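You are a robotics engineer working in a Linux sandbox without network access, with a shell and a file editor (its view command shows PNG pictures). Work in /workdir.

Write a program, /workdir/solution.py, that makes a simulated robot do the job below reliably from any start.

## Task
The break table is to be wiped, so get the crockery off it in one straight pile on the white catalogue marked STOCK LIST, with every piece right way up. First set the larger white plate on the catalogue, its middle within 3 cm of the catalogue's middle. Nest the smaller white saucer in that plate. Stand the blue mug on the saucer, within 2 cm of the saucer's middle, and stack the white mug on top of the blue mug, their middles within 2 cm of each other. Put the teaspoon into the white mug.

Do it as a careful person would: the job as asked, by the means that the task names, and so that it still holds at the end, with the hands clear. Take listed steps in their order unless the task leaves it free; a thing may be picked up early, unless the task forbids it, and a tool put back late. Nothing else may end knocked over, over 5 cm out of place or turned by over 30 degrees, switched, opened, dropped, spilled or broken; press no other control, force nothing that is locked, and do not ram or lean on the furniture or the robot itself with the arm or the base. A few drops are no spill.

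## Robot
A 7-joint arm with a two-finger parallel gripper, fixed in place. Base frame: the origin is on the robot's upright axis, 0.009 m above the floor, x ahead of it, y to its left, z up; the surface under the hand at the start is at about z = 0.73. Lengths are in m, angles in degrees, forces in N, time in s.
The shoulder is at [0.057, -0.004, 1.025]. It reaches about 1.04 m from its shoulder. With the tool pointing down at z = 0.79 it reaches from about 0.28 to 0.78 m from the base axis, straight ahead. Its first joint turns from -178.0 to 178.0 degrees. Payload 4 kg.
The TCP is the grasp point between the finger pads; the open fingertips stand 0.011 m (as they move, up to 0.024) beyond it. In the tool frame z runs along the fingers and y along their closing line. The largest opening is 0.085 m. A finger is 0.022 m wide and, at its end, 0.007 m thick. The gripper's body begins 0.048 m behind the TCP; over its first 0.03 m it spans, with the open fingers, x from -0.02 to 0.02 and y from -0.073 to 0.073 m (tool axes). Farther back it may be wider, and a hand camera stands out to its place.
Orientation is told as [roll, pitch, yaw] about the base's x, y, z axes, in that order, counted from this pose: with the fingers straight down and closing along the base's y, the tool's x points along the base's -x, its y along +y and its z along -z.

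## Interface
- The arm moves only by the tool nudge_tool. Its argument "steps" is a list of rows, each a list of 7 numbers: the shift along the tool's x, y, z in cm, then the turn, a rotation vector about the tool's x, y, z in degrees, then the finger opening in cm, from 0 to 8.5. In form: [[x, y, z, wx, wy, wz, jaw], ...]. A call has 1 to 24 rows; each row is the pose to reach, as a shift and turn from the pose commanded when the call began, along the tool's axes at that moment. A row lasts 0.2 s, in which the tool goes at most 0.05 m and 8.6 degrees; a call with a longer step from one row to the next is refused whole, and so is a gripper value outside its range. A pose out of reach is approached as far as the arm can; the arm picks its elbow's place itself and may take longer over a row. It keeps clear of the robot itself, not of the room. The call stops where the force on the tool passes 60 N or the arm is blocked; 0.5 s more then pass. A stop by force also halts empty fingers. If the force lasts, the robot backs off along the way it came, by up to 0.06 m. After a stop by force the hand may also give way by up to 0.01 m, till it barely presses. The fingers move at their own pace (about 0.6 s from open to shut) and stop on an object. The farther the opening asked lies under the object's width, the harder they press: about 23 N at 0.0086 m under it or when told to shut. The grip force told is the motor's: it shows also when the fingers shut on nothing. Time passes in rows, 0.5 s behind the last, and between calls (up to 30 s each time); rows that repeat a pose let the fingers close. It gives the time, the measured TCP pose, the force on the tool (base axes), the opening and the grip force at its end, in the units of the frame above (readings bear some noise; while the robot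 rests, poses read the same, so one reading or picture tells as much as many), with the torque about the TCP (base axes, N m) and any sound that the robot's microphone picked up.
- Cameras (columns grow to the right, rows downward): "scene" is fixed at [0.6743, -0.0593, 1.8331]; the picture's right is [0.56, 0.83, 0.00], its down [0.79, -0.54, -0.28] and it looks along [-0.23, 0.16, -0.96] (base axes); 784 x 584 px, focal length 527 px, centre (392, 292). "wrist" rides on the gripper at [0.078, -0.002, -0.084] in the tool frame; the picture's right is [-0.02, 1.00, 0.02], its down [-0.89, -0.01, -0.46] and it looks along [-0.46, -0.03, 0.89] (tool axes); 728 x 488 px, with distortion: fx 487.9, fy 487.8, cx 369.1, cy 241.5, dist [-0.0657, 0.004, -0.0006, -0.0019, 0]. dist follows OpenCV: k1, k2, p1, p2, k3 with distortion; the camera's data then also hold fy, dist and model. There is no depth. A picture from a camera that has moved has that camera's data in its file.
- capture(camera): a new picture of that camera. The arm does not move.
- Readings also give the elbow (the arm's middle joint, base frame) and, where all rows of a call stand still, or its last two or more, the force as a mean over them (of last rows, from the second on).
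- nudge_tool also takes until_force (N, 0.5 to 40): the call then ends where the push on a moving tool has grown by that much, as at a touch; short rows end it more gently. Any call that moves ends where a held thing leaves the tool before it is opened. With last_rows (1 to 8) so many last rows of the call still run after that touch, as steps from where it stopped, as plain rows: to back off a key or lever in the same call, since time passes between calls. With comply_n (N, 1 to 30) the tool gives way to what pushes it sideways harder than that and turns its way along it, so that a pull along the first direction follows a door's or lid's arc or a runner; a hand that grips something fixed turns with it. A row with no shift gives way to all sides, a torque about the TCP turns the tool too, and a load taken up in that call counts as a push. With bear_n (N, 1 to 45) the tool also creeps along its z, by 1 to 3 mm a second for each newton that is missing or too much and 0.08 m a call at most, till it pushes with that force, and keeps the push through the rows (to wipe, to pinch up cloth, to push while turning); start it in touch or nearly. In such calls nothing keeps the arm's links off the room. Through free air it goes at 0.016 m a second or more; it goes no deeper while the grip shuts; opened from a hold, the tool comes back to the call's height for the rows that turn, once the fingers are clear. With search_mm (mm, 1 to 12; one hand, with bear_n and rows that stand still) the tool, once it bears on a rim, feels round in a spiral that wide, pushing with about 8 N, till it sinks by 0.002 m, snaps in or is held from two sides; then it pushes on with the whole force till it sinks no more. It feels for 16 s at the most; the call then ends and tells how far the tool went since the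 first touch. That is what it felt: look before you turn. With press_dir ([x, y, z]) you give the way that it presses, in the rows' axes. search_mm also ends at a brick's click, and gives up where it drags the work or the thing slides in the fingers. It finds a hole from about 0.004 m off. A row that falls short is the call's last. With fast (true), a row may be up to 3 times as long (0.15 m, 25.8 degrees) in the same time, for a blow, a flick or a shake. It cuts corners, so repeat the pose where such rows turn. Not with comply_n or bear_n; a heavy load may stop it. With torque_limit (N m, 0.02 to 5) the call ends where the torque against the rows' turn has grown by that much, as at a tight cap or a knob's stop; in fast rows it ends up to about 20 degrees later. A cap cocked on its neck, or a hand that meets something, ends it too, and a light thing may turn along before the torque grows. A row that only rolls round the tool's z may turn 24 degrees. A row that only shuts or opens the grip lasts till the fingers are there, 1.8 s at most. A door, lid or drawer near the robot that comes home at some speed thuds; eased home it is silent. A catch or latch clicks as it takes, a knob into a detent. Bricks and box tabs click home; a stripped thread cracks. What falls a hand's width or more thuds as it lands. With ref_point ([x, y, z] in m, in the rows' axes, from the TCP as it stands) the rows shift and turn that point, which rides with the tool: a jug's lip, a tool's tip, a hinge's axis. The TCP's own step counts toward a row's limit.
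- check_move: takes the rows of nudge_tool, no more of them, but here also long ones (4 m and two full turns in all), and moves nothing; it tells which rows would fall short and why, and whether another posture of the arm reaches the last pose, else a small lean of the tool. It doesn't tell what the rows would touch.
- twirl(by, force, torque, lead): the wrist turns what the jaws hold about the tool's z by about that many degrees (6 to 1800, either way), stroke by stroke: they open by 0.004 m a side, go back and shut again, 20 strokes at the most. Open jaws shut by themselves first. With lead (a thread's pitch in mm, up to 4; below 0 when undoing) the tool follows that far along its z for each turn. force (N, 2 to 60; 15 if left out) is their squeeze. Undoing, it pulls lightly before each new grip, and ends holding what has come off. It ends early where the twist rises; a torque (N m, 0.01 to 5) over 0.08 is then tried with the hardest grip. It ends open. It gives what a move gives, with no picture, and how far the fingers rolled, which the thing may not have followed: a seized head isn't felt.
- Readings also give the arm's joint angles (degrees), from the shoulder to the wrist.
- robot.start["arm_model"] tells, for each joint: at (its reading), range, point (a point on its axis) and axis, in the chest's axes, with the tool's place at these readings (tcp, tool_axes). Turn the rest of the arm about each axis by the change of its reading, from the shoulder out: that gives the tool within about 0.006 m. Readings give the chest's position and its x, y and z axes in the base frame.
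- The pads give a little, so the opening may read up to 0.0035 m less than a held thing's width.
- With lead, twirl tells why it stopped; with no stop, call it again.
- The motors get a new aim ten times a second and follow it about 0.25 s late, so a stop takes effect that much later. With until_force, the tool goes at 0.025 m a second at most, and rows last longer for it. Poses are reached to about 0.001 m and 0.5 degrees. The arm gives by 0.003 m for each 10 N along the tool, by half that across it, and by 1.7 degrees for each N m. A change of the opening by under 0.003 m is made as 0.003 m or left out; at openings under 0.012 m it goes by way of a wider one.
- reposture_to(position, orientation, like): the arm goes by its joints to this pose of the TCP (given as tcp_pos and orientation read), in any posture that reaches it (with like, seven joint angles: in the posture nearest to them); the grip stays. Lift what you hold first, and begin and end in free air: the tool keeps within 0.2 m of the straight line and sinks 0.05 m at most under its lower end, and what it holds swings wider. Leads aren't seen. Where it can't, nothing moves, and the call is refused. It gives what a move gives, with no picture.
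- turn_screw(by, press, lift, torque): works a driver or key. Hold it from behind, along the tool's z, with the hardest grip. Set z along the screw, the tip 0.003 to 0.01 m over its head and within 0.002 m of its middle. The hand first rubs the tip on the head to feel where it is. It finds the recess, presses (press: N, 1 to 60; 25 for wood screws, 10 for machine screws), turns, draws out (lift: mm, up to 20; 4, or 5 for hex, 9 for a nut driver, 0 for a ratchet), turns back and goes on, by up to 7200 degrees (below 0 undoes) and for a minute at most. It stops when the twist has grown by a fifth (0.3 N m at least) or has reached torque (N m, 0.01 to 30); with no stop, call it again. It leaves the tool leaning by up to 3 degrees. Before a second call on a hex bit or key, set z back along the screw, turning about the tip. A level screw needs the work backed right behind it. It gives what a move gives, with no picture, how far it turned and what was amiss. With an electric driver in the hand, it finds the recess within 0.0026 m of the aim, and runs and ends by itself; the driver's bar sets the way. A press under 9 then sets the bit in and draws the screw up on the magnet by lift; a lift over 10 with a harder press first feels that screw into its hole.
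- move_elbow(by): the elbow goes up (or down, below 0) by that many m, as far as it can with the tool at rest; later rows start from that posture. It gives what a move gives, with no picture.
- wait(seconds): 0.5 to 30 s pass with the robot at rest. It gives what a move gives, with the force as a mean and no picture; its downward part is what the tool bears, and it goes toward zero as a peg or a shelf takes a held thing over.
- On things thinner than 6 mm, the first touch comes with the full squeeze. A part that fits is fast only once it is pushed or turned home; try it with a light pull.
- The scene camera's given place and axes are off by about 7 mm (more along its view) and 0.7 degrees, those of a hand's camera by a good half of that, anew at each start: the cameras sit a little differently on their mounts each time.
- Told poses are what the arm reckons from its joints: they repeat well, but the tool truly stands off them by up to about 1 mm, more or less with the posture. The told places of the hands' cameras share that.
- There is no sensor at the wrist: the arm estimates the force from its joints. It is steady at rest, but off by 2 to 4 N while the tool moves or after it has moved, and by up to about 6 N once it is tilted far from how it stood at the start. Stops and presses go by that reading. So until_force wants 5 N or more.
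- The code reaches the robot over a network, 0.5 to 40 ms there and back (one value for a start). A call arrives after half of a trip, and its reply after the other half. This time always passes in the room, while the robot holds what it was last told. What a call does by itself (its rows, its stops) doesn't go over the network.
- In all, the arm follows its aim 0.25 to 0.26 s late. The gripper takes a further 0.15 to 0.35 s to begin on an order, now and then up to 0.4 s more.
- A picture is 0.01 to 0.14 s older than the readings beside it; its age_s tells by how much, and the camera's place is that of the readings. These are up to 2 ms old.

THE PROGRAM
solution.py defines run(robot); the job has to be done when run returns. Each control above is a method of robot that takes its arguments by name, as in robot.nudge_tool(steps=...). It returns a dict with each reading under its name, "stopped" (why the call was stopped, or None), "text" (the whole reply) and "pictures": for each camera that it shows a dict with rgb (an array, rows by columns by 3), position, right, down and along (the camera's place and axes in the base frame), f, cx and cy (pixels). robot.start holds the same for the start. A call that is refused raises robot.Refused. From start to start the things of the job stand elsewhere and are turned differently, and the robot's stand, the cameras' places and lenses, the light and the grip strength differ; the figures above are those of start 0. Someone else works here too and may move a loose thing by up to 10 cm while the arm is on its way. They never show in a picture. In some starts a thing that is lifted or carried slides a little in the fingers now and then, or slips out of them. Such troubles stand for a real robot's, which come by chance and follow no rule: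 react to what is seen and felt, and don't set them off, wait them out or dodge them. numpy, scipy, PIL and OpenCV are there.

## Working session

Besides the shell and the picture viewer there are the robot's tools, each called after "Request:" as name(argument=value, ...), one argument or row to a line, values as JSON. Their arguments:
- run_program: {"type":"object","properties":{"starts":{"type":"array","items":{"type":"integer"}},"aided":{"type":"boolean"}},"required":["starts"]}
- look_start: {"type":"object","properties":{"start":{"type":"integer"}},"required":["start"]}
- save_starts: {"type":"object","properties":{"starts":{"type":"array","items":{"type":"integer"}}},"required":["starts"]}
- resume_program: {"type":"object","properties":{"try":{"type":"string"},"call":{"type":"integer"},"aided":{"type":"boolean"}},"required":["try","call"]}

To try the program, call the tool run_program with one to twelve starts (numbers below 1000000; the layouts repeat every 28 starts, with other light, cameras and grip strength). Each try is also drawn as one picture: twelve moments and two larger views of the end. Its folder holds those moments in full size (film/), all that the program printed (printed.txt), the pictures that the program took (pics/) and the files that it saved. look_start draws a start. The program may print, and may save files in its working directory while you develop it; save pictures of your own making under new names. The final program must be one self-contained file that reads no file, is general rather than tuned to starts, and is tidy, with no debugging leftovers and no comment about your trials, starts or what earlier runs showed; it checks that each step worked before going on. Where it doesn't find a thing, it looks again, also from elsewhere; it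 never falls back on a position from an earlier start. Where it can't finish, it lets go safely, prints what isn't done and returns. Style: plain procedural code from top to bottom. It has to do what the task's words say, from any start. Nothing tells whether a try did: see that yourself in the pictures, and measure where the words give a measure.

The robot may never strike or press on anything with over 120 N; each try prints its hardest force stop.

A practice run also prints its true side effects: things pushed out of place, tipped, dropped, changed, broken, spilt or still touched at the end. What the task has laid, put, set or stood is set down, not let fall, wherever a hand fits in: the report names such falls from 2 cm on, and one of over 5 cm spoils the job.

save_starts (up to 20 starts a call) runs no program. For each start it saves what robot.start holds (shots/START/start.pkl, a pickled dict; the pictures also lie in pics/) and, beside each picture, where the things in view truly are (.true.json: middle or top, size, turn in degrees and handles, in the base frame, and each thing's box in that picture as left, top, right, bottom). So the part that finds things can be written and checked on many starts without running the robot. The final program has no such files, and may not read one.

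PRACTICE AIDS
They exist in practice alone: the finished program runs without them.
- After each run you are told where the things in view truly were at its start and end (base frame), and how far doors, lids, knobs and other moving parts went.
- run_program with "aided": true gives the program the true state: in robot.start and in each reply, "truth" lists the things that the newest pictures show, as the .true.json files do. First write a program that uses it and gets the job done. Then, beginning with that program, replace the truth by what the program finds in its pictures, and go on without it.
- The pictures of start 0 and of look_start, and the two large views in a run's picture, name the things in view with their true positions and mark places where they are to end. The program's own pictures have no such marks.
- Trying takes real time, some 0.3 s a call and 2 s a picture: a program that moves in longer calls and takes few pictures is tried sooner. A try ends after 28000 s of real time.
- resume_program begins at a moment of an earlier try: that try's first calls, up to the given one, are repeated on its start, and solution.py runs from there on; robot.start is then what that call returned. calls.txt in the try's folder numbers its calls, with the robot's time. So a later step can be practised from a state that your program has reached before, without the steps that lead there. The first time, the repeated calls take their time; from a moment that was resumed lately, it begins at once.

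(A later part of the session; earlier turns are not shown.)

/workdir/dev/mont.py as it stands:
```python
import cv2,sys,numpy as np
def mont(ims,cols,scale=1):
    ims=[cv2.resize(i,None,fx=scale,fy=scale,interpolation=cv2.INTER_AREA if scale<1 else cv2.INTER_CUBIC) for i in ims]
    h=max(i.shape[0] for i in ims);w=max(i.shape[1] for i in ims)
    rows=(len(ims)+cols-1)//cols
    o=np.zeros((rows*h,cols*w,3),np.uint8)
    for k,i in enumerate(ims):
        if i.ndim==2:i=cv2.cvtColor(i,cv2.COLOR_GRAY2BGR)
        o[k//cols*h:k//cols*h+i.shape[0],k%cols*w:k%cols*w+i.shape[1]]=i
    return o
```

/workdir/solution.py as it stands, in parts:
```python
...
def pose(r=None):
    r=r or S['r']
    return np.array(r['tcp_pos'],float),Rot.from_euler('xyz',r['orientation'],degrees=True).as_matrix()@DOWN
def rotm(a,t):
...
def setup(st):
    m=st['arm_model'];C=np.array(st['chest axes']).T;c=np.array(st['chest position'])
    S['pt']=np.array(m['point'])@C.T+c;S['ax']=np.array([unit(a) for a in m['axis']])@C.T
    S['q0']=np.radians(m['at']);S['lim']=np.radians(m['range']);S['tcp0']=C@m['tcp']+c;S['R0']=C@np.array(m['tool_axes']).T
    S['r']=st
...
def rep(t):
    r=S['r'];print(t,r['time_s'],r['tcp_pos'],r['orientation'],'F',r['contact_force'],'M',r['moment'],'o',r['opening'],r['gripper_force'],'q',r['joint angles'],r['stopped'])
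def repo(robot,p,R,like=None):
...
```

View /workdir/dev/a.png

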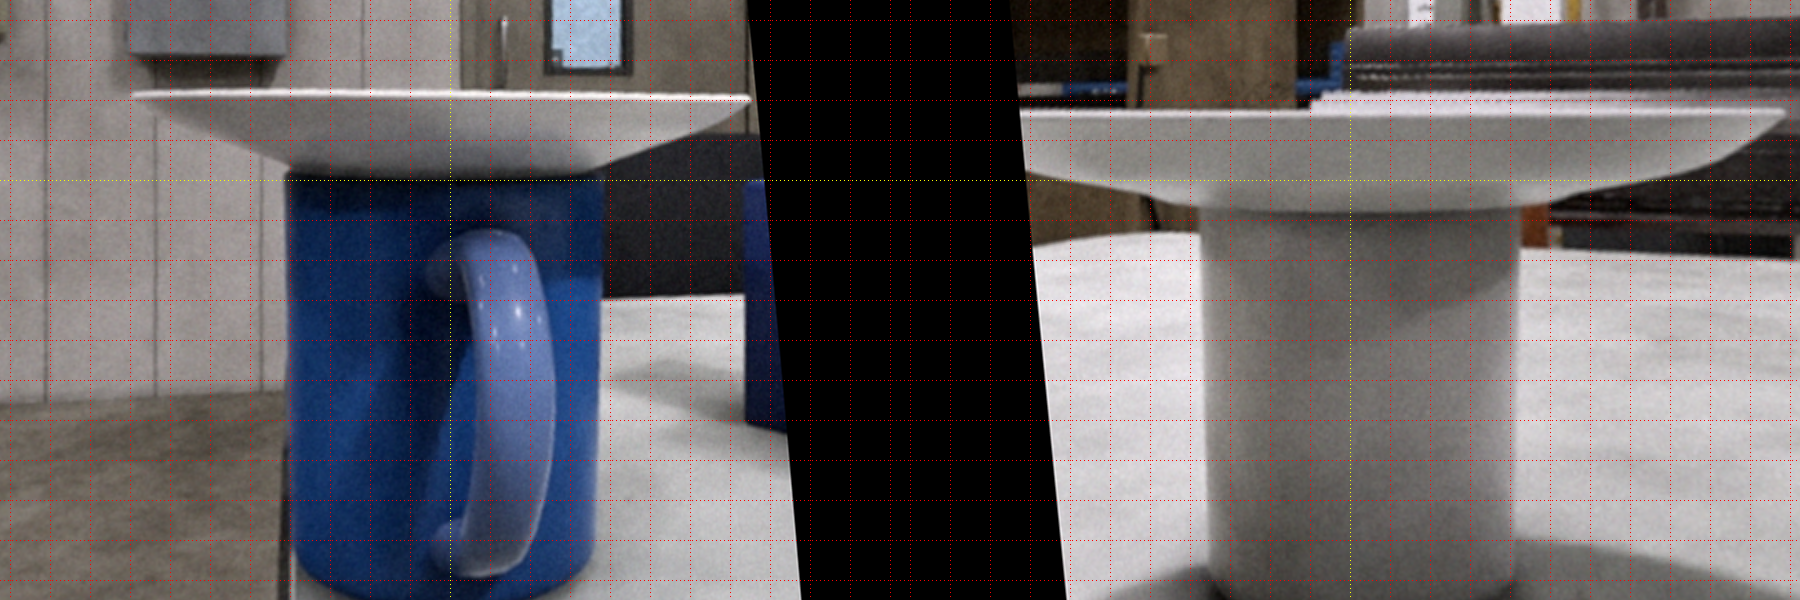

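```bash
cd /workdir; mkdir -p src; cat > src/10_motion.py <<'E'
import cv2
import numpy as np
from scipy.optimize import least_squares
from scipy.spatial.transform import Rotation

UP = np.array([0.0, 0.0, 1.0])
TOOL_DOWN = np.diag([-1.0, 1.0, -1.0])
WIDE_OPEN = 0.085

# What is known about the robot, and about the things on the table.
arm = {}
world = {}


class Trouble(Exception):
    """A step did not work as it should."""


# ---------------------------------------------------------------- geometry

def unit(v):
    v = np.asarray(v, float)
    return v / np.maximum(np.linalg.norm(v, axis=-1, keepdims=True), 1e-12)


def heading(degrees):
    """Level unit vector with the given azimuth."""
    a = np.radians(degrees)
    return np.stack([np.cos(a), np.sin(a), np.zeros_like(a)], -1)


def azimuth(v):
    return float(np.degrees(np.arctan2(v[1], v[0])))


def wrap(degrees):
    return (degrees + 180.0) % 360.0 - 180.0


def turn(axis, degrees):
    return Rotation.from_rotvec(unit(axis) * np.radians(degrees)).as_matrix()


def turn_between(a, b):
    """Rotation vector, in degrees and in a's axes, that takes axes a to axes b."""
    return np.degrees(Rotation.from_matrix(a.T @ b).as_rotvec())


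def level_gap(a, b):
    return float(np.hypot(a[0] - b[0], a[1] - b[1]))


def hand_axes(towards, lean, roll=0.0):
    """Tool axes with the fingers leaning from straight down towards an azimuth; camera on top at roll 0."""
    return turn(UP, towards) @ turn([0, 1, 0], -lean) @ np.diag([1.0, -1.0, -1.0]) @ turn(UP, roll)


def between(a, b, share):
    """The pose that lies a share of the way from pose a to pose b."""
    spin = Rotation.from_rotvec(np.radians(turn_between(a[1], b[1])) * share).as_matrix()
    return a[0] + (b[0] - a[0]) * share, a[1] @ spin


# ---------------------------------------------------------------- arm model

def learn_arm(robot):
    start = robot.start
    model = start["arm_model"]
    chest, axes = np.array(start["chest position"]), np.array(start["chest axes"])
    arm.update(robot=robot, reading=start, jaw=WIDE_OPEN,
               points=np.array(model["point"]) @ axes + chest, axes=unit(model["axis"]) @ axes,
               zero=np.radians(model["at"]), limits=np.radians(model["range"]),
               tcp=np.array(model["tcp"]) @ axes + chest, tool=(np.array(model["tool_axes"]) @ axes).T)
    arm["shoulder"] = arm["points"][1]


def tool_pose():
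    reading = arm["reading"]
    axes = Rotation.from_euler("xyz", reading["orientation"], degrees=True).as_matrix() @ TOOL_DOWN
    return np.array(reading["tcp_pos"], float), axes


def joints_now():
    return np.radians(arm["reading"]["joint angles"])


def bearing(point):
    """Azimuth of a point as seen from the shoulder."""
    return azimuth(point - arm["shoulder"])


def forward(joints):
    """Tool place, tool axes, joint points and joint axes for a batch of postures."""
    spin, shift = np.tile(np.eye(3), (len(joints), 1, 1)), np.zeros((len(joints), 3))
    points, axes = [], []
    for point, axis, change in zip(arm["points"], arm["axes"], (joints - arm["zero"]).T):
        points.append(spin @ point + shift)
        axes.append(spin @ axis)
        spin = spin @ Rotation.from_rotvec(change[:, None] * axis).as_matrix()
        shift = points[-1] - spin @ point
    return spin @ arm["tcp"] + shift, spin @ arm["tool"], np.stack(points, 1), np.stack(axes, 1)


def inverse(places, tools, joints, rounds):
    """Postures near the given ones that reach a batch of poses, and which of them do."""
    for _ in range(rounds):
        place, tool, points, axes = forward(joints)
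        twist = Rotation.from_matrix(tools @ tool.transpose(0, 2, 1)).as_rotvec()
        error = np.hstack([places - place, 0.3 * twist])
        jacobian = np.concatenate([np.cross(axes, place[:, None] - points), 0.3 * axes], 2)
        normal = jacobian.transpose(0, 2, 1) @ jacobian + 2e-4 * np.eye(6)
        step = (jacobian @ np.linalg.solve(normal, error[..., None]))[..., 0]
        step /= np.maximum(1.0, np.abs(step).max(1, keepdims=True) / 0.45)
        joints = np.clip(joints + step, *arm["limits"].T)
    return joints, np.linalg.norm(error, axis=1) < 0.002


def hand_balls(jaw):
    """Balls (x, y, z, radius in tool axes) that cover the hand behind its fingertips."""
    side = jaw / 2
    balls = [(0.08, 0, -0.10, 0.036), (0.045, 0, -0.125, 0.03), (0, 0, -0.10, 0.042)]
    balls += [(0, 0, z, 0.048) for z in (-0.15, -0.20, -0.25, -0.31)]
    for sign in (-1, 1):
        balls += [(0, sign * (side + 0.008), -0.025, 0.014), (0, sign * (side * 0.5 + 0.028), -0.065, 0.024)]
    return np.array(balls)


def clearance(joints, blocks, jaw):
    """Least distance from hand and forearm to upright cylinders (x, y, radius, top)."""
    place, tool, points, _ = forward(joints)
    balls = hand_balls(jaw)
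    share = np.linspace(0, 0.8, 5)[:, None]
    centres = np.concatenate([place[:, None] + balls[:, :3] @ tool.transpose(0, 2, 1),
                              points[:, 3:4] * (1 - share) + points[:, 5:6] * share], 1)
    radii = np.r_[balls[:, 3], np.full(len(share), 0.06)]
    least = np.full(len(joints), 1.0)
    for x, y, radius, top in blocks:
        aside = np.hypot(centres[..., 0] - x, centres[..., 1] - y) - radius
        above = centres[..., 2] - top
        gap = np.hypot(np.maximum(aside, 0), np.maximum(above, 0)) + np.minimum(np.maximum(aside, above), 0)
        least = np.minimum(least, (gap - radii).min(1))
    return least


def strain(joints):
    """How awkward postures are: near a joint's end, stretched out, or with the elbow swung aside."""
    room = np.degrees(np.minimum(joints - arm["limits"][:, 0], arm["limits"][:, 1] - joints))
    wanted = np.array([50, 30, 50, 18, 40, 20, 35])
    cost = 4 * (np.maximum(0, 1 - room / wanted) ** 2).sum(1)
    cost += 4 * np.maximum(0, 1 - np.degrees(joints[:, 3]) / 50) ** 2
    cost += 0.6 * np.maximum(0, 1 - np.abs(np.degrees(joints[:, 5])) / 20) ** 2
    points = forward(joints)[2] - arm["shoulder"]
    swing = (unit(np.cross(points[:, 5], UP)) * points[:, 3]).sum(1)
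    return cost + (swing / 0.25) ** 2


def rate_routes(routes, blocks, jaw):
    """Cost and first posture for each route, a list of poses; all routes are equally long."""
    places = np.array([[pose[0] for pose in route] for route in routes])
    tools = np.array([[pose[1] for pose in route] for route in routes])
    wrists = np.radians([[0, 50, 0], [0, -50, 0], [80, 50, -80], [-80, 50, 80], [80, -50, -80], [-80, -50, 80]])
    places, tools = np.repeat(places, len(wrists), 0), np.repeat(tools, len(wrists), 0)
    reach = places[:, 0] - 0.31 * tools[:, 0, :, 2] - arm["shoulder"]
    joints = np.zeros((len(places), 7))
    joints[:, 0] = np.arctan2(reach[:, 1], reach[:, 0])
    joints[:, 1], joints[:, 3] = np.radians(30), np.radians(95)
    joints[:, 4:] = np.tile(wrists, (len(routes), 1))
    first, reached = inverse(places[:, 0], tools[:, 0], joints, 22)
    cost = np.where(reached, 0.08 * np.abs(first - joints_now()).max(1), np.inf)
    joints, worst = first.copy(), np.zeros(len(first))
    for k in range(places.shape[1]):
        live = np.flatnonzero(np.isfinite(cost))
        if not len(live):
            break
        after, reached = inverse(places[live, k], tools[live, k], joints[live], 7)
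        gap = clearance(after, blocks, jaw)
        worst[live] = np.maximum(worst[live], strain(after) + 2 * np.maximum(0, 1 - gap / 0.04) ** 2)
        cost[live] += np.where(reached & (gap > 0), 0.15 * np.abs(after - joints[live]).max(1) ** 2, np.inf)
        joints[live] = after
    cost = (cost + worst).reshape(len(routes), -1)
    return cost.min(1), first.reshape(len(routes), -1, 7)[np.arange(len(routes)), cost.argmin(1)]


def best_route(routes, penalties, blocks, jaw):
    """Index and first posture of the handiest route."""
    cost, postures = rate_routes(routes, blocks, jaw)
    cost = cost + penalties
    best = int(np.argmin(cost))
    if not np.isfinite(cost[best]):
        raise Trouble("no free way for the arm")
    return best, postures[best]


# ---------------------------------------------------------------- moving

def send(poses, jaws=None, **options):
    """Run poses as rows; returns why the arm stopped early, or None."""
    jaws = [arm["jaw"]] * len(poses) if jaws is None else jaws
    for k in range(0, len(poses), 24):
        place, axes = tool_pose()
        rows = [[float(v) for v in (*(axes.T @ (p - place) * 100), *turn_between(axes, a), jaw * 100)]
                for (p, a), jaw in zip(poses[k:k + 24], jaws[k:k + 24])]
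        arm["reading"] = arm["robot"].nudge_tool(steps=rows, **options)
        arm["jaw"] = rows[-1][6] / 100
        if arm["reading"]["stopped"]:
            return arm["reading"]["stopped"]
    return None


def glide(route, stride=0.04, swing=7.0, **options):
    """Go through the poses of a route, with a soft start and end."""
    route = [tool_pose()] + list(route)
    lengths = [max(np.linalg.norm(b[0] - a[0]) / stride, np.linalg.norm(turn_between(a[1], b[1])) / swing, 1e-6)
               for a, b in zip(route, route[1:])]
    marks = np.r_[0, np.cumsum(lengths)]
    calls = int(np.ceil(marks[-1] / 21))
    count = int(np.ceil(marks[-1] / calls)) + 3
    pace = np.tile(np.minimum(4, np.minimum(np.arange(count) + 1, count - np.arange(count))), calls)
    poses = []
    for at in np.interp(np.cumsum(pace) / pace.sum() * marks[-1], marks, np.arange(len(marks))):
        leg = min(int(at), len(lengths) - 1)
        poses.append(between(route[leg], route[leg + 1], at - leg))
    return send(poses, **options)


def creep(shift, stride=0.001, force=5.0):
    """Shift the tool slowly until it touches something; tells whether it did."""
    place, axes = tool_pose()
    count = max(1, int(np.ceil(np.linalg.norm(shift) / stride)))
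    return bool(send([(place + shift * (k + 1) / count, axes) for k in range(count)], until_force=force))


def set_jaw(opening):
    send([tool_pose()] * 3, [opening] * 3)


def reposture(pose, posture):
    angles = Rotation.from_matrix(pose[1] @ TOOL_DOWN).as_euler("xyz", degrees=True)
    arm["reading"] = arm["robot"].reposture_to(position=pose[0].tolist(), orientation=angles.tolist(),
                                               like=np.degrees(posture).tolist())
E
cat > dev/exp1.py <<'E'

import pickle
PICS=[]
def rep(t):
    r=arm['reading'];print(t,r['time_s'],r['tcp_pos'],'F',r['contact_force'],'M',r['moment'],'o',r['opening'],r['gripper_force'],'q',np.round(r['joint angles']).astype(int).tolist(),r['stopped'])
def snap(tag,cam='wrist'):
    r=arm['robot'].capture(camera=cam);PICS.append(dict(tag=tag,cam=r['pictures'][cam],pose=tool_pose(),truth=r['truth'],opening=arm['reading']['opening']));world['truth']=r['truth']
def tr(name,near=None,show=True):
    L=[t for t in world['truth'] if name in t['name']]
    if near is not None:L.sort(key=lambda t:np.linalg.norm(np.array(t['centre'])-near))
    t=L[0]
    if show:print('   ',name,t['centre'],t['yaw'],'tilt',t['tilt'],t['foot_top_z'])
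    return t
def up(z):
    p,R=tool_pose();glide([(np.r_[p[:2],z],R)])
def dish(name,dest,slope,depth,tip):
    t=tr(name);c=np.r_[t['centre'][:2],t['foot_top_z'][1]];r=(t['size'][0]+t['size'][1])/4;h=t['size'][2]
    d=dest+UP*h
    def g(c,az,roll):
        R=hand_axes(az,90-slope,roll);return c-heading(az)*r-UP*.002+R[:,2]*(depth-.022),R
    routes=[];pen=[];o=[]
    for roll in(-90,90):
        for a in range(-75,76,15):
            for b in range(-60,61,15):
                a0=bearing(c)+a;a1=bearing(d)+b
                G=g(c,a0,roll);pre=(G[0]-G[1][:,2]*.05,G[1])
                c1=c+UP*.03;d1=np.r_[d[:2],c1[2]]
                routes.append([(pre[0]+UP*.15,G[1]),pre,G]+[g(c1+(d1-c1)*s,a0+(a1-a0)*s,roll) for s in np.linspace(0,1,6)]+[g(d,a1,roll)]);pen.append((a/90)**2+(b/90)**2+((a1-a0)/120)**2);o.append((roll,a0,a1))
    k,q=best_route(routes,np.array(pen),[],.03);R=routes[k];print(o[k],np.degrees(q).round())
    reposture(R[0],q);arm['jaw']=.035;glide([R[1]]);rep('pre');snap(name+'pre')
    glide([R[2]],.01);rep('at');snap(name+'at');tr(name)
    set_jaw(0);rep('shut');snap(name+'shut');tr(name)
    glide([R[3]],.01);rep('lift');snap(name+'lift');tr(name)
    print(arm['reading'].get('truth'))
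    glide(R[4:9],.025,5);rep('over');snap(name+'over');snap(name+'over','scene');t=tr(name)
    p,A=tool_pose();cc=np.array(t['centre'])
    Q=turn(np.cross(UP,heading(o[k][2])),tip)
    glide([(np.r_[dest[:2],dest[2]+h/2+.02]+Q@(p-cc),Q@A)],.01);rep('low')
    creep(-UP*.024);rep('touch');snap(name+'touch');tr(name);tr('stock')
    p,A=tool_pose();n=A[:,1]*np.sign(A[2,1])
    send([(p+n*.001*k,A) for k in(0,1,2,3,4,4)],[.016]*6);rep('open');snap(name+'open');tr(name)
    p,A=tool_pose();glide([(p-A[:,2]*.05,A)],.01);rep('back');snap(name+'back');tr(name);tr('stock')
    up(1.05)
def mugc(t):
    return np.r_[(np.array(t['centre'])-heading(t['yaw'])*(t['size'][0]-t['size'][1]*1.025)/2)[:2],t['foot_top_z'][1]]
def mug(near,dest,lean,depth,tag):
    snap(tag,'scene');t=tr('mug',near);c=mugc(t);r=t['size'][1]/2-.002;h=t['size'][2];d=dest+UP*h
    def g(c,az):
        R=hand_axes(az,lean,0);return c+heading(az+90)*r-UP*(depth-.022*np.cos(np.radians(lean)))-heading(az)*.004,R
    a0=bearing(c);a1=bearing(d);z=max(d[2]+.035,c[2]+.11)
    c1=np.r_[c[:2],z];d1=np.r_[d[:2],z]
    R=[g(c+UP*.22,a0),g(c+UP*.06,a0),g(c,a0)]+[g(c1+(d1-c1)*s,a0+(a1-a0)*s) for s in np.linspace(0,1,6)]
    k,q=best_route([R],0,[],.03)
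    reposture(R[0],q);snap(tag+'high');arm['jaw']=.03;glide([R[1]]);rep('pre');snap(tag+'pre')
    glide([R[2]],.01);rep('at');snap(tag+'at');tr('mug',c)
    set_jaw(0);rep('shut');snap(tag+'shut');tr('mug',c)
    glide([R[3]],.02);rep('lift');snap(tag+'lift');tr('mug',c1)
    glide(R[4:9],.025,5);rep('over');snap(tag+'over','scene');snap(tag+'over');t=tr('mug',d1)
    p,A=tool_pose();glide([(p+d+UP*.012-mugc(t),A)],.01);rep('low')
    creep(-UP*.022);rep('touch');snap(tag+'touch');print(mugc(tr('mug',d1)),d)
    set_jaw(.025);rep('open');snap(tag+'open');tr('mug',d1)
    p,A=tool_pose();glide([(p+UP*.06,A)],.01);rep('back');snap(tag+'back');t=tr('mug',d1)
    up(1.12);snap(tag+'after');return t
def run(robot):
    learn_arm(robot);world['truth']=robot.start['truth']
    try:
        pl=np.array(tr('plate')['centre']);sa=np.array(tr('saucer')['centre'])
        t=tr('stock');dish('plate',np.r_[t['centre'][:2],t['foot_top_z'][1]],30,.02,3)
        snap('s','scene');t=tr('plate');dish('saucer',np.r_[t['centre'][:2],t['foot_top_z'][0]+.004],25,.018,5)
        snap('s','scene');t=tr('saucer');t=mug(sa,np.r_[t['centre'][:2],t['foot_top_z'][0]+.005],30,.025,'blue')
        mug(pl,mugc(t),30,.025,'white')
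    finally:
        pickle.dump(PICS,open('p.pkl','wb'))
E
cat src/10_motion.py dev/exp1.py > solution.py
```

```text
(no output)
```

Request:
run_program(
  starts=[0],
  aided=true,
)

```text
start 0: the program ran to its end; ended at 120 s after 88 calls; force stops 0; side effects: none; picture: runs/005_start0/film.png
truly, at the start (base frame, m): side plate middle [0.626, -0.138, 0.835], turned -92.0 degrees; stock catalogue middle [0.677, 0.28, 0.785], turned -84.0 degrees; saucer middle [0.463, 0.549, 0.833], turned -92.0 degrees; mug middle [0.462, 0.531, 0.777], turned -92.0 degrees; teaspoon middle [0.476, -0.03, 0.737], turned 147.0 degrees
truly, at the end (base frame, m): side plate middle [0.678, 0.282, 0.802], turned -70.0 degrees; stock catalogue middle [0.677, 0.28, 0.786], turned -84.0 degrees; saucer middle [0.679, 0.282, 0.808], turned -105.0 degrees; mug middle [0.678, 0.272, 0.852], turned -108.0 degrees; mug middle [0.694, 0.274, 0.943], turned -55.0 degrees; teaspoon middle [0.476, -0.03, 0.737], turned 147.0 degrees; pencil box middle [0.678, 0.557, 0.76], turned -119.0 degrees
.0072 22.8 q [32, 38, 5, 88, -2, 24, -2] stopped in row 4: the force on the tool changed by as much as was asked; the commanded pose now lies on the row's line, as far along as the tool got
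    mug [0.67, 0.266, 0.854] -116.0 tilt 9 [0.796, 0.911]
[0.67790164 0.28220076 0.911     ] [0.679 0.282 0.898]
open 86.9 [0.6525, 0.3107, 0.9033] F [-1.7, -0.6, 0.7] M [0.0, -0.21, -0.09] o 0.0248 0.0 q [32, 38, 5, 88, -2, 24, -2] None
    mug [0.678, 0.272, 0.852] -108.0 tilt 0 [0.804, 0.899]
back 89.5 [0.6525, 0.31, 0.9632] F [-1.0, 0.1, -1.7] M [-0.12, -0.25, 0.05] o 0.0248 0.1 q [32, 34, 6, 84, -2, 33, -2] None
    mug [0.678, 0.272, 0.852] -108.0 tilt 0 [0.804, 0.899]
    mug [0.625, -0.156, 0.777] -92.0 tilt 0 [0.73, 0.825]
pre 96.0 [0.6302, -0.1015, 0.879] F [-1.4, -0.8, -1.0] M [0.11, -0.13, 0.04] o 0.0296 0.1 q [2, 32, 15, 108, -27, 12, 20] None
at 98.4 [0.6299, -0.1007, 0.8186] F [-2.0, -0.9, 0.7] M [0.15, -0.16, 0.16] o 0.0296 0.1 q [-5, 38, 5, 110, -28, 2, 23] None
    mug [0.625, -0.156, 0.777] -92.0 tilt 0 [0.73, 0.825]
shut 100.2 [0.6302, -0.1007, 0.8188] F [-2.8, -2.3, 0.6] M [0.13, -0.13, 0.15] o 0.0088 22.4 q [-5, 38, 5, 110, -28, 2, 23] None
    mug [0.625, -0.154, 0.777] -93.0 tilt 0 [0.73, 0.825]
lift 103.5 [0.6302, -0.1007, 1.024] F [-1.6, -2.9, -4.0] M [0.55, -0.33, 0.09] o 0.0088 23.0 q [13, 20, 30, 96, -16, 37, 10] None
    mug [0.625, -0.153, 0.982] -93.0 tilt 1 [0.934, 1.03]
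over 108.2 [0.6652, 0.3205, 1.023] F [-2.4, -0.7, -3.2] M [0.17, -0.15, -0.03] o 0.0088 22.9 q [38, 33, 16, 74, -12, 44, 5] None
    mug [0.694, 0.276, 0.981] -55.0 tilt 1 [0.933, 1.029]
low 110.0 [0.6655, 0.3184, 0.9992] F [-1.7, -0.8, -2.9] M [0.17, -0.24, -0.03] o 0.0088 22.5 q [37, 34, 16, 77, -12, 41, 5] None
touch 114.3 [0.6654, 0.3185, 0.9849] F [-1.3, -1.1, -0.2] M [0.0, 0.1, 0.02] o 0.0088 22.8 q [38, 35, 16, 78, -13, 38, 6] stopped in row 19: the force on the tool changed by as much as was asked; the commanded pose now lies on the row's line, as far along as the tool got
    mug [0.694, 0.274, 0.943] -55.0 tilt 0 [0.895, 0.991]
[0.68366128 0.28876522 0.991     ] [0.68357003 0.28914279 0.994     ]
open 115.9 [0.6655, 0.3185, 0.985] F [-1.1, -1.2, 1.1] M [-0.05, -0.03, 0.06] o 0.0252 0.1 q [38, 35, 16, 78, -13, 39, 6] None
    mug [0.694, 0.274, 0.943] -55.0 tilt 1 [0.895, 0.991]
back 118.3 [0.6658, 0.318, 1.0455] F [-0.8, -0.9, -1.9] M [0.27, -0.19, -0.08] o 0.0252 0.0 q [38, 32, 17, 71, -11, 48, 4] None
    mug [0.694, 0.274, 0.943] -55.0 tilt 1 [0.895, 0.991]
```

```bash
cd /workdir; cut -c1-150 runs/005_start0/printed.txt | sed 's/ q \[.*\]//' | head -62
```

```text
    plate [0.626, -0.138, 0.835] -92.0 tilt 0 [0.825, 0.845]
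    saucer [0.463, 0.549, 0.833] -92.0 tilt 0 [0.823, 0.843]
    stock [0.677, 0.28, 0.785] -84.0 tilt 0 [0.777, 0.792]
    plate [0.626, -0.138, 0.835] -92.0 tilt 0 [0.825, 0.845]
(90, 31.76906356213916, 54.59582389678492) [-58.  28.   1. 108. -68.  70.  42.]
pre 9.2 [0.5027, -0.2129, 0.8684] F [-1.7, -1.1, 0.5] M [0.03, -0.12, -0.06] o 0.0348 0.1 None
at 11.3 [0.5404, -0.1919, 0.8447] F [-3.1, -1.0, 0.1] M [0.08, -0.29, -0.21] o 0.0348 0.2 None
    plate [0.626, -0.138, 0.835] -92.0 tilt 0 [0.825, 0.845]
shut 12.9 [0.5406, -0.1917, 0.8463] F [-3.3, -1.1, 2.2] M [0.1, -0.55, -0.24] o 0.0052 20.6 None
    plate [0.625, -0.139, 0.835] -92.0 tilt 0 [0.825, 0.845]
lift 14.7 [0.5399, -0.191, 0.8714] F [-2.9, -1.6, -4.7] M [0.05, -0.1, 0.0] o 0.0048 21.1 None
    plate [0.624, -0.139, 0.848] -93.0 tilt 8 [0.82, 0.876]
[{'name': 'side plate', 'centre': [0.624, -0.139, 0.848], 'size': [0.2, 0.197, 0.02], 'yaw': -93.0, 'tilt': 8, 'foot_top_z': [0.82, 0.876]}, {'name': 
over 19.0 [0.6176, 0.1977, 0.8762] F [-2.8, -1.9, -2.8] M [-0.44, 0.1, -0.24] o 0.0048 20.7 None
    plate [0.675, 0.278, 0.854] -70.0 tilt 7 [0.828, 0.881]
low 20.9 [0.6209, 0.2007, 0.849] F [-2.3, -0.2, -2.7] M [-0.52, 0.09, -0.2] o 0.0048 20.4 None
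touch 26.2 [0.6207, 0.2003, 0.8261] F [-2.6, -1.5, -0.4] M [0.09, -0.28, -0.15] o 0.0048 21.0 None
    plate [0.678, 0.281, 0.806] -70.0 tilt 5 [0.784, 0.829]
    stock [0.677, 0.28, 0.786] -84.0 tilt 0 [0.78, 0.792]
open 28.4 [0.622, 0.2023, 0.8285] F [-2.3, -2.2, -1.3] M [0.04, -0.2, 0.01] o 0.0164 0.7 None
    plate [0.679, 0.282, 0.805] -70.0 tilt 4 [0.787, 0.823]
back 30.5 [0.5974, 0.1681, 0.8561] F [-0.2, -0.3, 0.0] M [-0.08, 0.09, -0.01] o 0.016 0.0 None
    plate [0.678, 0.282, 0.802] -70.0 tilt 0 [0.792, 0.812]
    stock [0.677, 0.28, 0.786] -84.0 tilt 0 [0.779, 0.792]
    plate [0.678, 0.282, 0.802] -70.0 tilt 0 [0.792, 0.812]
    saucer [0.463, 0.549, 0.833] -92.0 tilt 0 [0.823, 0.843]
(90, 23.67829802824197, 9.713243972240594) [ 80.  29.  -7. 115. -82. -56. -48.]
pre 41.4 [0.35, 0.5002, 0.8644] F [-1.3, -1.1, 0.6] M [0.08, -0.18, -0.01] o 0.0348 0.0 None
at 43.5 [0.3911, 0.5169, 0.8423] F [-3.1, -2.0, 0.0] M [0.06, -0.23, -0.06] o 0.0348 0.0 None
    saucer [0.463, 0.549, 0.833] -92.0 tilt 0 [0.823, 0.843]
shut 45.3 [0.3921, 0.5174, 0.8446] F [-1.1, -0.7, 1.6] M [0.11, -0.46, -0.13] o 0.0032 18.7 None
    saucer [0.462, 0.549, 0.833] -92.0 tilt 1 [0.822, 0.845]
lift 47.1 [0.39, 0.5176, 0.8703] F [-2.9, -1.8, -3.3] M [0.22, -0.17, 0.06] o 0.0032 18.2 None
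    saucer [0.46, 0.548, 0.851] -93.0 tilt 7 [0.828, 0.873]
[{'name': 'side plate', 'centre': [0.678, 0.282, 0.802], 'size': [0.2, 0.197, 0.02], 'yaw': -70.0, 'tilt': 0, 'foot_top_z': [0.792, 0.812]}, {'name': 
over 51.1 [0.6029, 0.2697, 0.8738] F [-3.6, -1.4, -2.5] M [0.21, -0.16, -0.04] o 0.0032 18.6 None
    saucer [0.678, 0.283, 0.855] -106.0 tilt 7 [0.833, 0.876]
low 53.1 [0.6046, 0.2689, 0.8508] F [-1.3, -1.4, -2.0] M [0.16, -0.12, 0.03] o 0.0032 18.8 None
touch 58.4 [0.605, 0.2692, 0.8278] F [-2.6, -0.7, 2.3] M [0.16, -0.21, 0.14] o 0.0032 18.9 None
    saucer [0.679, 0.282, 0.81] -106.0 tilt 4 [0.793, 0.827]
    stock [0.677, 0.28, 0.786] -84.0 tilt 0 [0.78, 0.792]
open 60.6 [0.6064, 0.2691, 0.8307] F [-2.2, -1.0, -1.5] M [0.16, -0.23, 0.01] o 0.016 0.0 None
    saucer [0.68, 0.282, 0.809] -106.0 tilt 2 [0.796, 0.822]
back 62.8 [0.5639, 0.2614, 0.8558] F [-0.3, -2.0, -1.9] M [0.17, -0.28, 0.2] o 0.016 0.0 None
    saucer [0.679, 0.282, 0.808] -105.0 tilt 0 [0.798, 0.818]
    stock [0.677, 0.28, 0.786] -84.0 tilt 0 [0.78, 0.792]
    saucer [0.679, 0.282, 0.808] -105.0 tilt 0 [0.798, 0.818]
    mug [0.461, 0.531, 0.777] -92.0 tilt 0 [0.73, 0.825]
pre 71.5 [0.4296, 0.5681, 0.8788] F [-0.9, 0.5, 0.2] M [-0.11, 0.0, 0.01] o 0.03 0.0 None
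at 73.8 [0.4295, 0.5681, 0.8193] F [-0.9, 0.7, 1.1] M [-0.29, -0.16, -0.07] o 0.03 0.0 None
    mug [0.461, 0.531, 0.777] -92.0 tilt 0 [0.73, 0.825]
shut 75.4 [0.4301, 0.5678, 0.8201] F [0.7, 0.1, 2.0] M [-0.42, -0.19, -0.02] o 0.0088 22.9 None
    mug [0.459, 0.531, 0.777] -93.0 tilt 0 [0.729, 0.825]
lift 77.8 [0.4287, 0.5676, 0.9285] F [-0.5, 0.8, -4.3] M [0.03, 0.11, -0.11] o 0.0072 22.7 None
    mug [0.466, 0.538, 0.878] -86.0 tilt 9 [0.821, 0.936]
over 81.7 [0.6585, 0.3124, 0.9289] F [-1.7, -0.8, -2.7] M [0.12, -0.09, -0.06] o 0.0072 22.7 None
    mug [0.677, 0.268, 0.879] -116.0 tilt 9 [0.821, 0.937]
low 83.5 [0.6526, 0.3105, 0.9033] F [-1.1, -0.8, -0.4] M [0.14, 0.03, -0.04] o 0.0072 22.9 None
touch 85.0 [0.6524, 0.3107, 0.9032] F [-1.1, -0.4, -0.2] M [0.09, -0.11, -0.08] o 0.0072 22.8 stopped in row 4: the forc
    mug [0.67, 0.266, 0.854] -116.0 tilt 9 [0.796, 0.911]
[0.67790164 0.28220076 0.911     ] [0.679 0.282 0.898]
open 86.9 [0.6525, 0.3107, 0.9033] F [-1.7, -0.6, 0.7] M [0.0, -0.21, -0.09] o 0.0248 0.0 None
```

View /workdir/runs/005_start0/film.png

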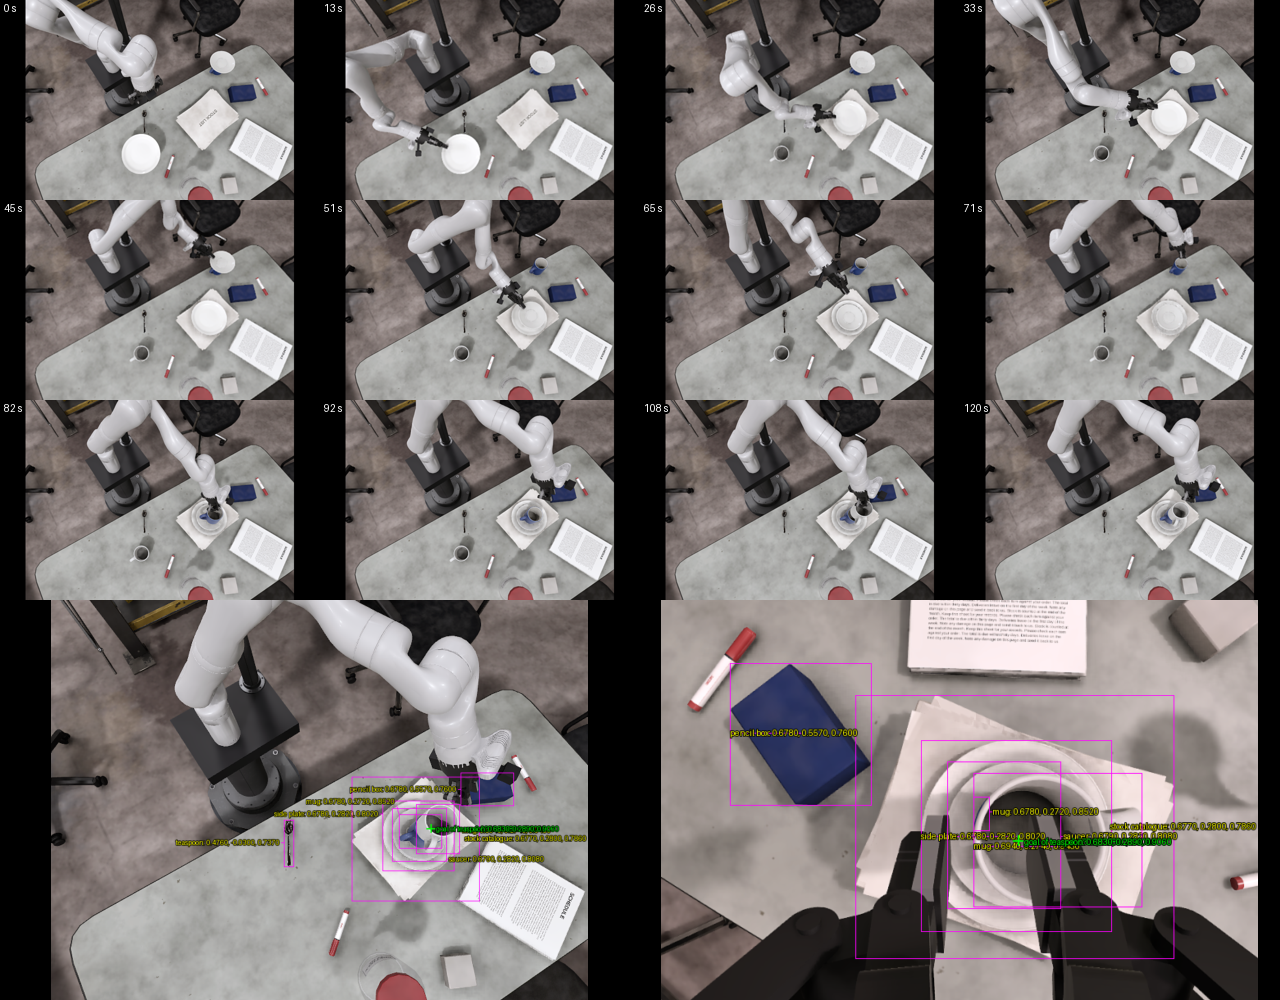

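```bash
cd /workdir; cat > dev/show.py <<'E'
import sys,pickle,glob;sys.path.insert(0,'dev')
from mont import *
P=pickle.load(open(glob.glob(f'runs/{sys.argv[1]}*/p.pkl')[0],'rb'))
sel=sys.argv[2].split(',');cols=int(sys.argv[3]);sc=float(sys.argv[4])
ims=[]
for k,p in enumerate(P):
    if p['tag'] in sel or str(k) in sel:
        i=p['cam']['rgb'][:,:,::-1].copy();cv2.putText(i,f"{k} {p['tag']}",(10,30),0,1,(0,255,255),2);ims.append(i[:488,:728] if len(sys.argv)<6 else i)
cv2.imwrite('dev/a.png',mont(ims,cols,sc))
E
python3 dev/show.py 005 platepre,platelift,platetouch,saucerpre,saucerlift,saucertouch,bluehigh,bluepre,bluelift,blueafter,whitehigh,whitelift 3 0.75
```

```text
(no output)
```

View /workdir/dev/a.png

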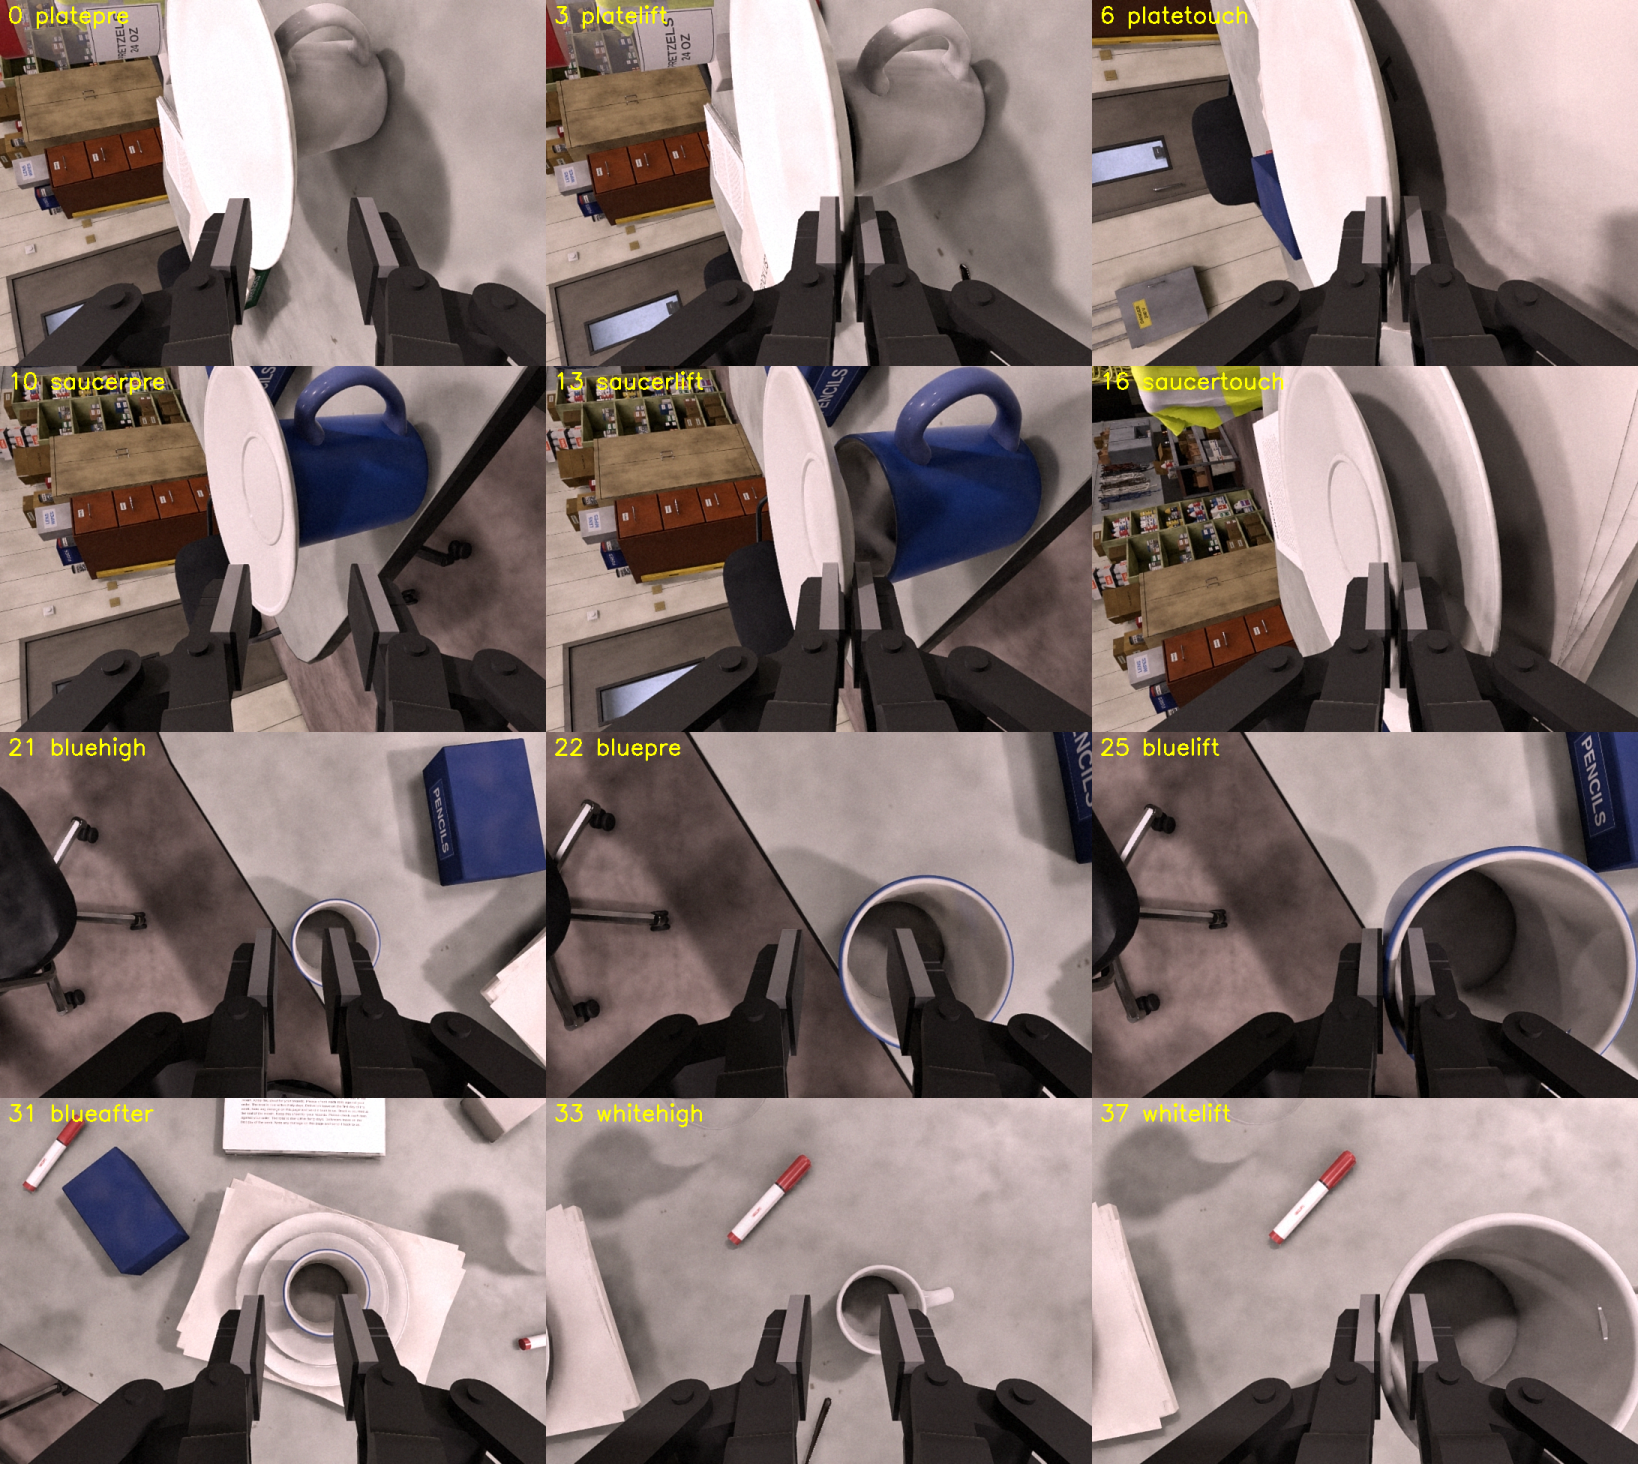

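```bash
cd /workdir; cat > dev/exp2.py <<'E'

import pickle
PICS=[];LAST={}
def track(r):
    if 'truth' not in r:return
    world['truth']=r['truth'];p,A=tool_pose()
    for t in r['truth']:
        c=np.array(t['centre']);n=t['name']
        if n=='mug':
            ks=[k for k in LAST if k.startswith('mug')]
            ks.sort(key=lambda k:min(np.linalg.norm(LAST[k][0]-c),np.linalg.norm(LAST[k][1]-A.T@(c-p))))
            n=ks[0] if ks and (len(ks)==2 or min(np.linalg.norm(LAST[ks[0]][0]-c),np.linalg.norm(LAST[ks[0]][1]-A.T@(c-p)))<.2) else f'mug{len(ks)}'
        h=A.T@(c-p)
        if n in LAST and np.linalg.norm(LAST[n][0]-c)>.0035 and np.linalg.norm(LAST[n][1]-h)>.0035:
            print('  !',arm['reading']['time_s'],world.get('stage'),n,'world',(c-LAST[n][0]).round(3),'hand',(h-LAST[n][1]).round(3),'yaw',LAST[n][2]['yaw'],t['yaw'],'tilt',LAST[n][2]['tilt'],t['tilt'])
        LAST[n]=(c,h,t)
_send=send;_rep=reposture
def send(*a,**k):
    s=_send(*a,**k);track(arm['reading'])
    if s and 'as much as was asked' not in s:print('  ! STOP',world.get('stage'),s)
    return s
def reposture(*a):
    _rep(*a);track(arm['reading'])
def rep(t):
    world['stage']='after '+t
    r=arm['reading'];print(t,r['time_s'],r['tcp_pos'],'F',r['contact_force'],'o',r['opening'],r['gripper_force'],bool(r['stopped']),r.get('sound',''))
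def snap(tag,cam='wrist'):
    r=arm['robot'].capture(camera=cam);PICS.append(dict(tag=tag,cam=r['pictures'][cam],pose=tool_pose(),truth=r['truth'],opening=arm['reading']['opening'],q=joints_now()));track(r)
def tr(name,near=None,show=True):
    L=[v[2] for v in LAST.values() if name in v[2]['name']]
    if near is not None:L.sort(key=lambda t:np.linalg.norm(np.array(t['centre'])-near))
    t=L[0]
    if show:print('   ',name,t['centre'],t['yaw'],'tilt',t['tilt'],t['foot_top_z'])
    return t
def up(z):
    p,R=tool_pose();glide([(np.r_[p[:2],z],R)])
def dish(name,dest,slope,depth,tip):
  for _ in range(3):
    t=tr(name);c=np.r_[t['centre'][:2],t['foot_top_z'][1]];r=(t['size'][0]+t['size'][1])/4;h=t['size'][2]
    d=dest+UP*h
    def g(c,az,roll):
        R=hand_axes(az,90-slope,roll);return c-heading(az)*r-UP*.001+R[:,2]*(depth-.022),R
    routes=[];pen=[];o=[]
    for roll in(-90,90):
        for a in range(-75,76,15):
            for b in range(-60,61,15):
                a0=bearing(c)+a;a1=bearing(d)+b
                G=g(c,a0,roll);pre=(G[0]-G[1][:,2]*.05,G[1])
                c1=c+UP*.04;d1=np.r_[d[:2],c1[2]]
                routes.append([(pre[0]+UP*.15,G[1]),pre,G]+[g(c1+(d1-c1)*s,a0+(a1-a0)*s,roll) for s in np.linspace(0,1,6)]+[g(d,a1,roll)]);pen.append((a/90)**2+(b/90)**2+((a1-a0)/120)**2);o.append((roll,a0,a1))
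    k,q=best_route(routes,np.array(pen),[],.03);R=routes[k]
    reposture(R[0],q);arm['jaw']=.035;glide([R[1]]);rep('pre')
    if level_gap(tr(name)['centre'],c)>.004:continue
    glide([R[2]],.01);rep('at')
    set_jaw(0);rep('shut');tr(name)
    glide([R[3]],.01);rep('lift');t=tr(name);print('  #',name,slope,depth,'tilt',t['tilt'],arm['reading']['opening'],arm['reading']['gripper_force'])
    glide(R[4:9],.025,5);rep('over');snap(name+'over');snap(name+'over','scene');t=tr(name)
    p,A=tool_pose();cc=np.array(t['centre'])
    if np.linalg.norm(cc-p)>.13:raise Trouble('lost')
    Q=turn(np.cross(UP,heading(o[k][2])),tip-t['tilt'])
    glide([(np.r_[dest[:2],dest[2]+h/2+.02]+Q@(p-cc),Q@A)],.01);rep('low')
    creep(-UP*.03,.0015);rep('touch');tr(name)
    p,A=tool_pose();n=A[:,1]*np.sign(A[2,1])
    send([(p+n*.001*k,A) for k in(0,1,2,3,4,4)],[.016]*6);rep('open');tr(name)
    p,A=tool_pose();glide([(p-A[:,2]*.05,A)],.01);rep('back');t=tr(name);print('  # placed',(t['centre']-dest)[:2].round(3),t['tilt'])
    up(1.05);return
def mugc(t):
    return np.r_[(np.array(t['centre'])-heading(t['yaw'])*(t['size'][0]-t['size'][1]*1.025)/2)[:2],t['foot_top_z'][1]]
def mug(near,dest,lean,depth,tag):
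  for _ in range(3):
    snap(tag,'scene');t=tr('mug',near);c=mugc(t);h=t['size'][2];d=dest+UP*h
    def g(c,az):
        R=hand_axes(az,lean,0);return c-UP*depth,R
    a0=min((a for a in bearing(c)+np.arange(-60,61,5) if 40<abs(wrap(a+90-t['yaw']))<140),key=lambda a:abs(a-bearing(c)));a1=bearing(d);z=max(d[2]+.035,c[2]+.11)
    c1=np.r_[c[:2],z];d1=np.r_[d[:2],z]
    R=[g(c+UP*.22,a0),g(c+UP*.06,a0),g(c,a0)]+[g(c1+(d1-c1)*s,a0+(a1-a0)*s) for s in np.linspace(0,1,6)]
    k,q=best_route([R],0,[],.03)
    reposture(R[0],q);arm['jaw']=.085;glide([R[1]]);rep('pre')
    if level_gap(mugc(tr('mug',c)),c)>.002:continue
    glide([R[2]],.01);rep('at');tr('mug',c)
    set_jaw(0);rep('shut');tr('mug',c)
    glide([R[3]],.02);rep('lift');t=tr('mug',c1);print('  #',tag,'tilt',t['tilt'],arm['reading']['opening'])
    glide(R[4:9],.025,5);rep('over');snap(tag+'over');snap(tag+'over','scene');t=tr('mug',d1)
    p,A=tool_pose()
    if np.linalg.norm(t['centre']-p)>.09:raise Trouble('lost')
    glide([(p+d+UP*.012-mugc(t),A)],.01);rep('low')
    creep(-UP*.022);rep('touch')
    set_jaw(.085);rep('open');tr('mug',d1)
    p,A=tool_pose();glide([(p+UP*.06,A)],.01);rep('back');t=tr('mug',d1);print('  # placed',(mugc(t)-d).round(3),t['tilt'])
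    up(1.12);return t
def spoon(top):
  for _ in range(3):
    t=tr('spoon');c=np.r_[t['centre'][:2],t['foot_top_z'][0]];b=heading(t['yaw']);L=t['size'][0]
    g=c-b*(L/2-.028);A=hand_axes(t['yaw']+180,0)
    R=[(np.r_[g[:2],1.1],A),(g+UP*.04,A)]
    k,q=best_route([R],0,[],.03);reposture(R[0],q);arm['jaw']=.03;glide([R[1]]);rep('pre')
    if level_gap(tr('spoon')['centre'],c)>.003:continue
    snap('spoonpre');creep(-UP*.025);rep('table');print('  # table touch',tool_pose()[0][2]-c[2])
    p,A=tool_pose();send([(p+UP*.003,A)]);rep('backoff');set_jaw(0);rep('shut');snap('spoonshut');tr('spoon')
    glide([(p+UP*.04,A)],.01);rep('lift');t=tr('spoon');print('  # spoon',t['tilt'],arm['reading']['opening']);snap('spoonlift');snap('spoonlift','scene')
    up(1.15);B=hand_axes(bearing(top),75);tip=np.array([-(L-.028),0,.018])
    R=[(top+UP*.06-B@tip,B),(top+UP*.01-B@tip,B),(top-UP*.07-B@tip-heading(bearing(top))*.01,B)]
    k,q=best_route([R],0,[],.03);reposture(R[0],q);rep('over');tr('spoon');glide([R[1]]);snap('spoonover');snap('spoonover','scene')
    glide([R[2]],.01,until_force=5);rep('in');creep(-UP*.02);rep('touch');tr('spoon');set_jaw(.03);tr('spoon')
    p,A=tool_pose();glide([(p-A[:,2]*.06+UP*.02,A)],.01);t=tr('spoon');print('  # spoon',(t['centre']-top).round(3),t['tilt']);up(1.15);return
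def run(robot):
    learn_arm(robot);track(robot.start)
    v=int(robot.start['pictures']['wrist']['f']*10)
    try:
        pl=np.array(tr('plate')['centre']);sa=np.array(tr('saucer')['centre'])
        t=tr('stock');dish('plate',np.r_[t['centre'][:2],t['foot_top_z'][1]],*[(30,.02),(24,.02),(24,.027),(20,.027)][v%4],8)
        t=tr('plate');dish('saucer',np.r_[t['centre'][:2],t['foot_top_z'][0]+.006],*[(25,.024),(20,.018),(20,.024),(30,.02)][v%4],9)
        t=tr('saucer');t=mug(sa,np.r_[t['centre'][:2],t['foot_top_z'][0]+.006],35,.018,'blue')
        t=mug(pl,mugc(t),35,.018,'white')
        spoon(mugc(t))
    except Trouble as e:print('  #',e)
    finally:
        pickle.dump(PICS,open('p.pkl','wb'));print(' '*2500)
E
cat src/10_motion.py dev/exp2.py > solution.py
```

```text
(no output)
```

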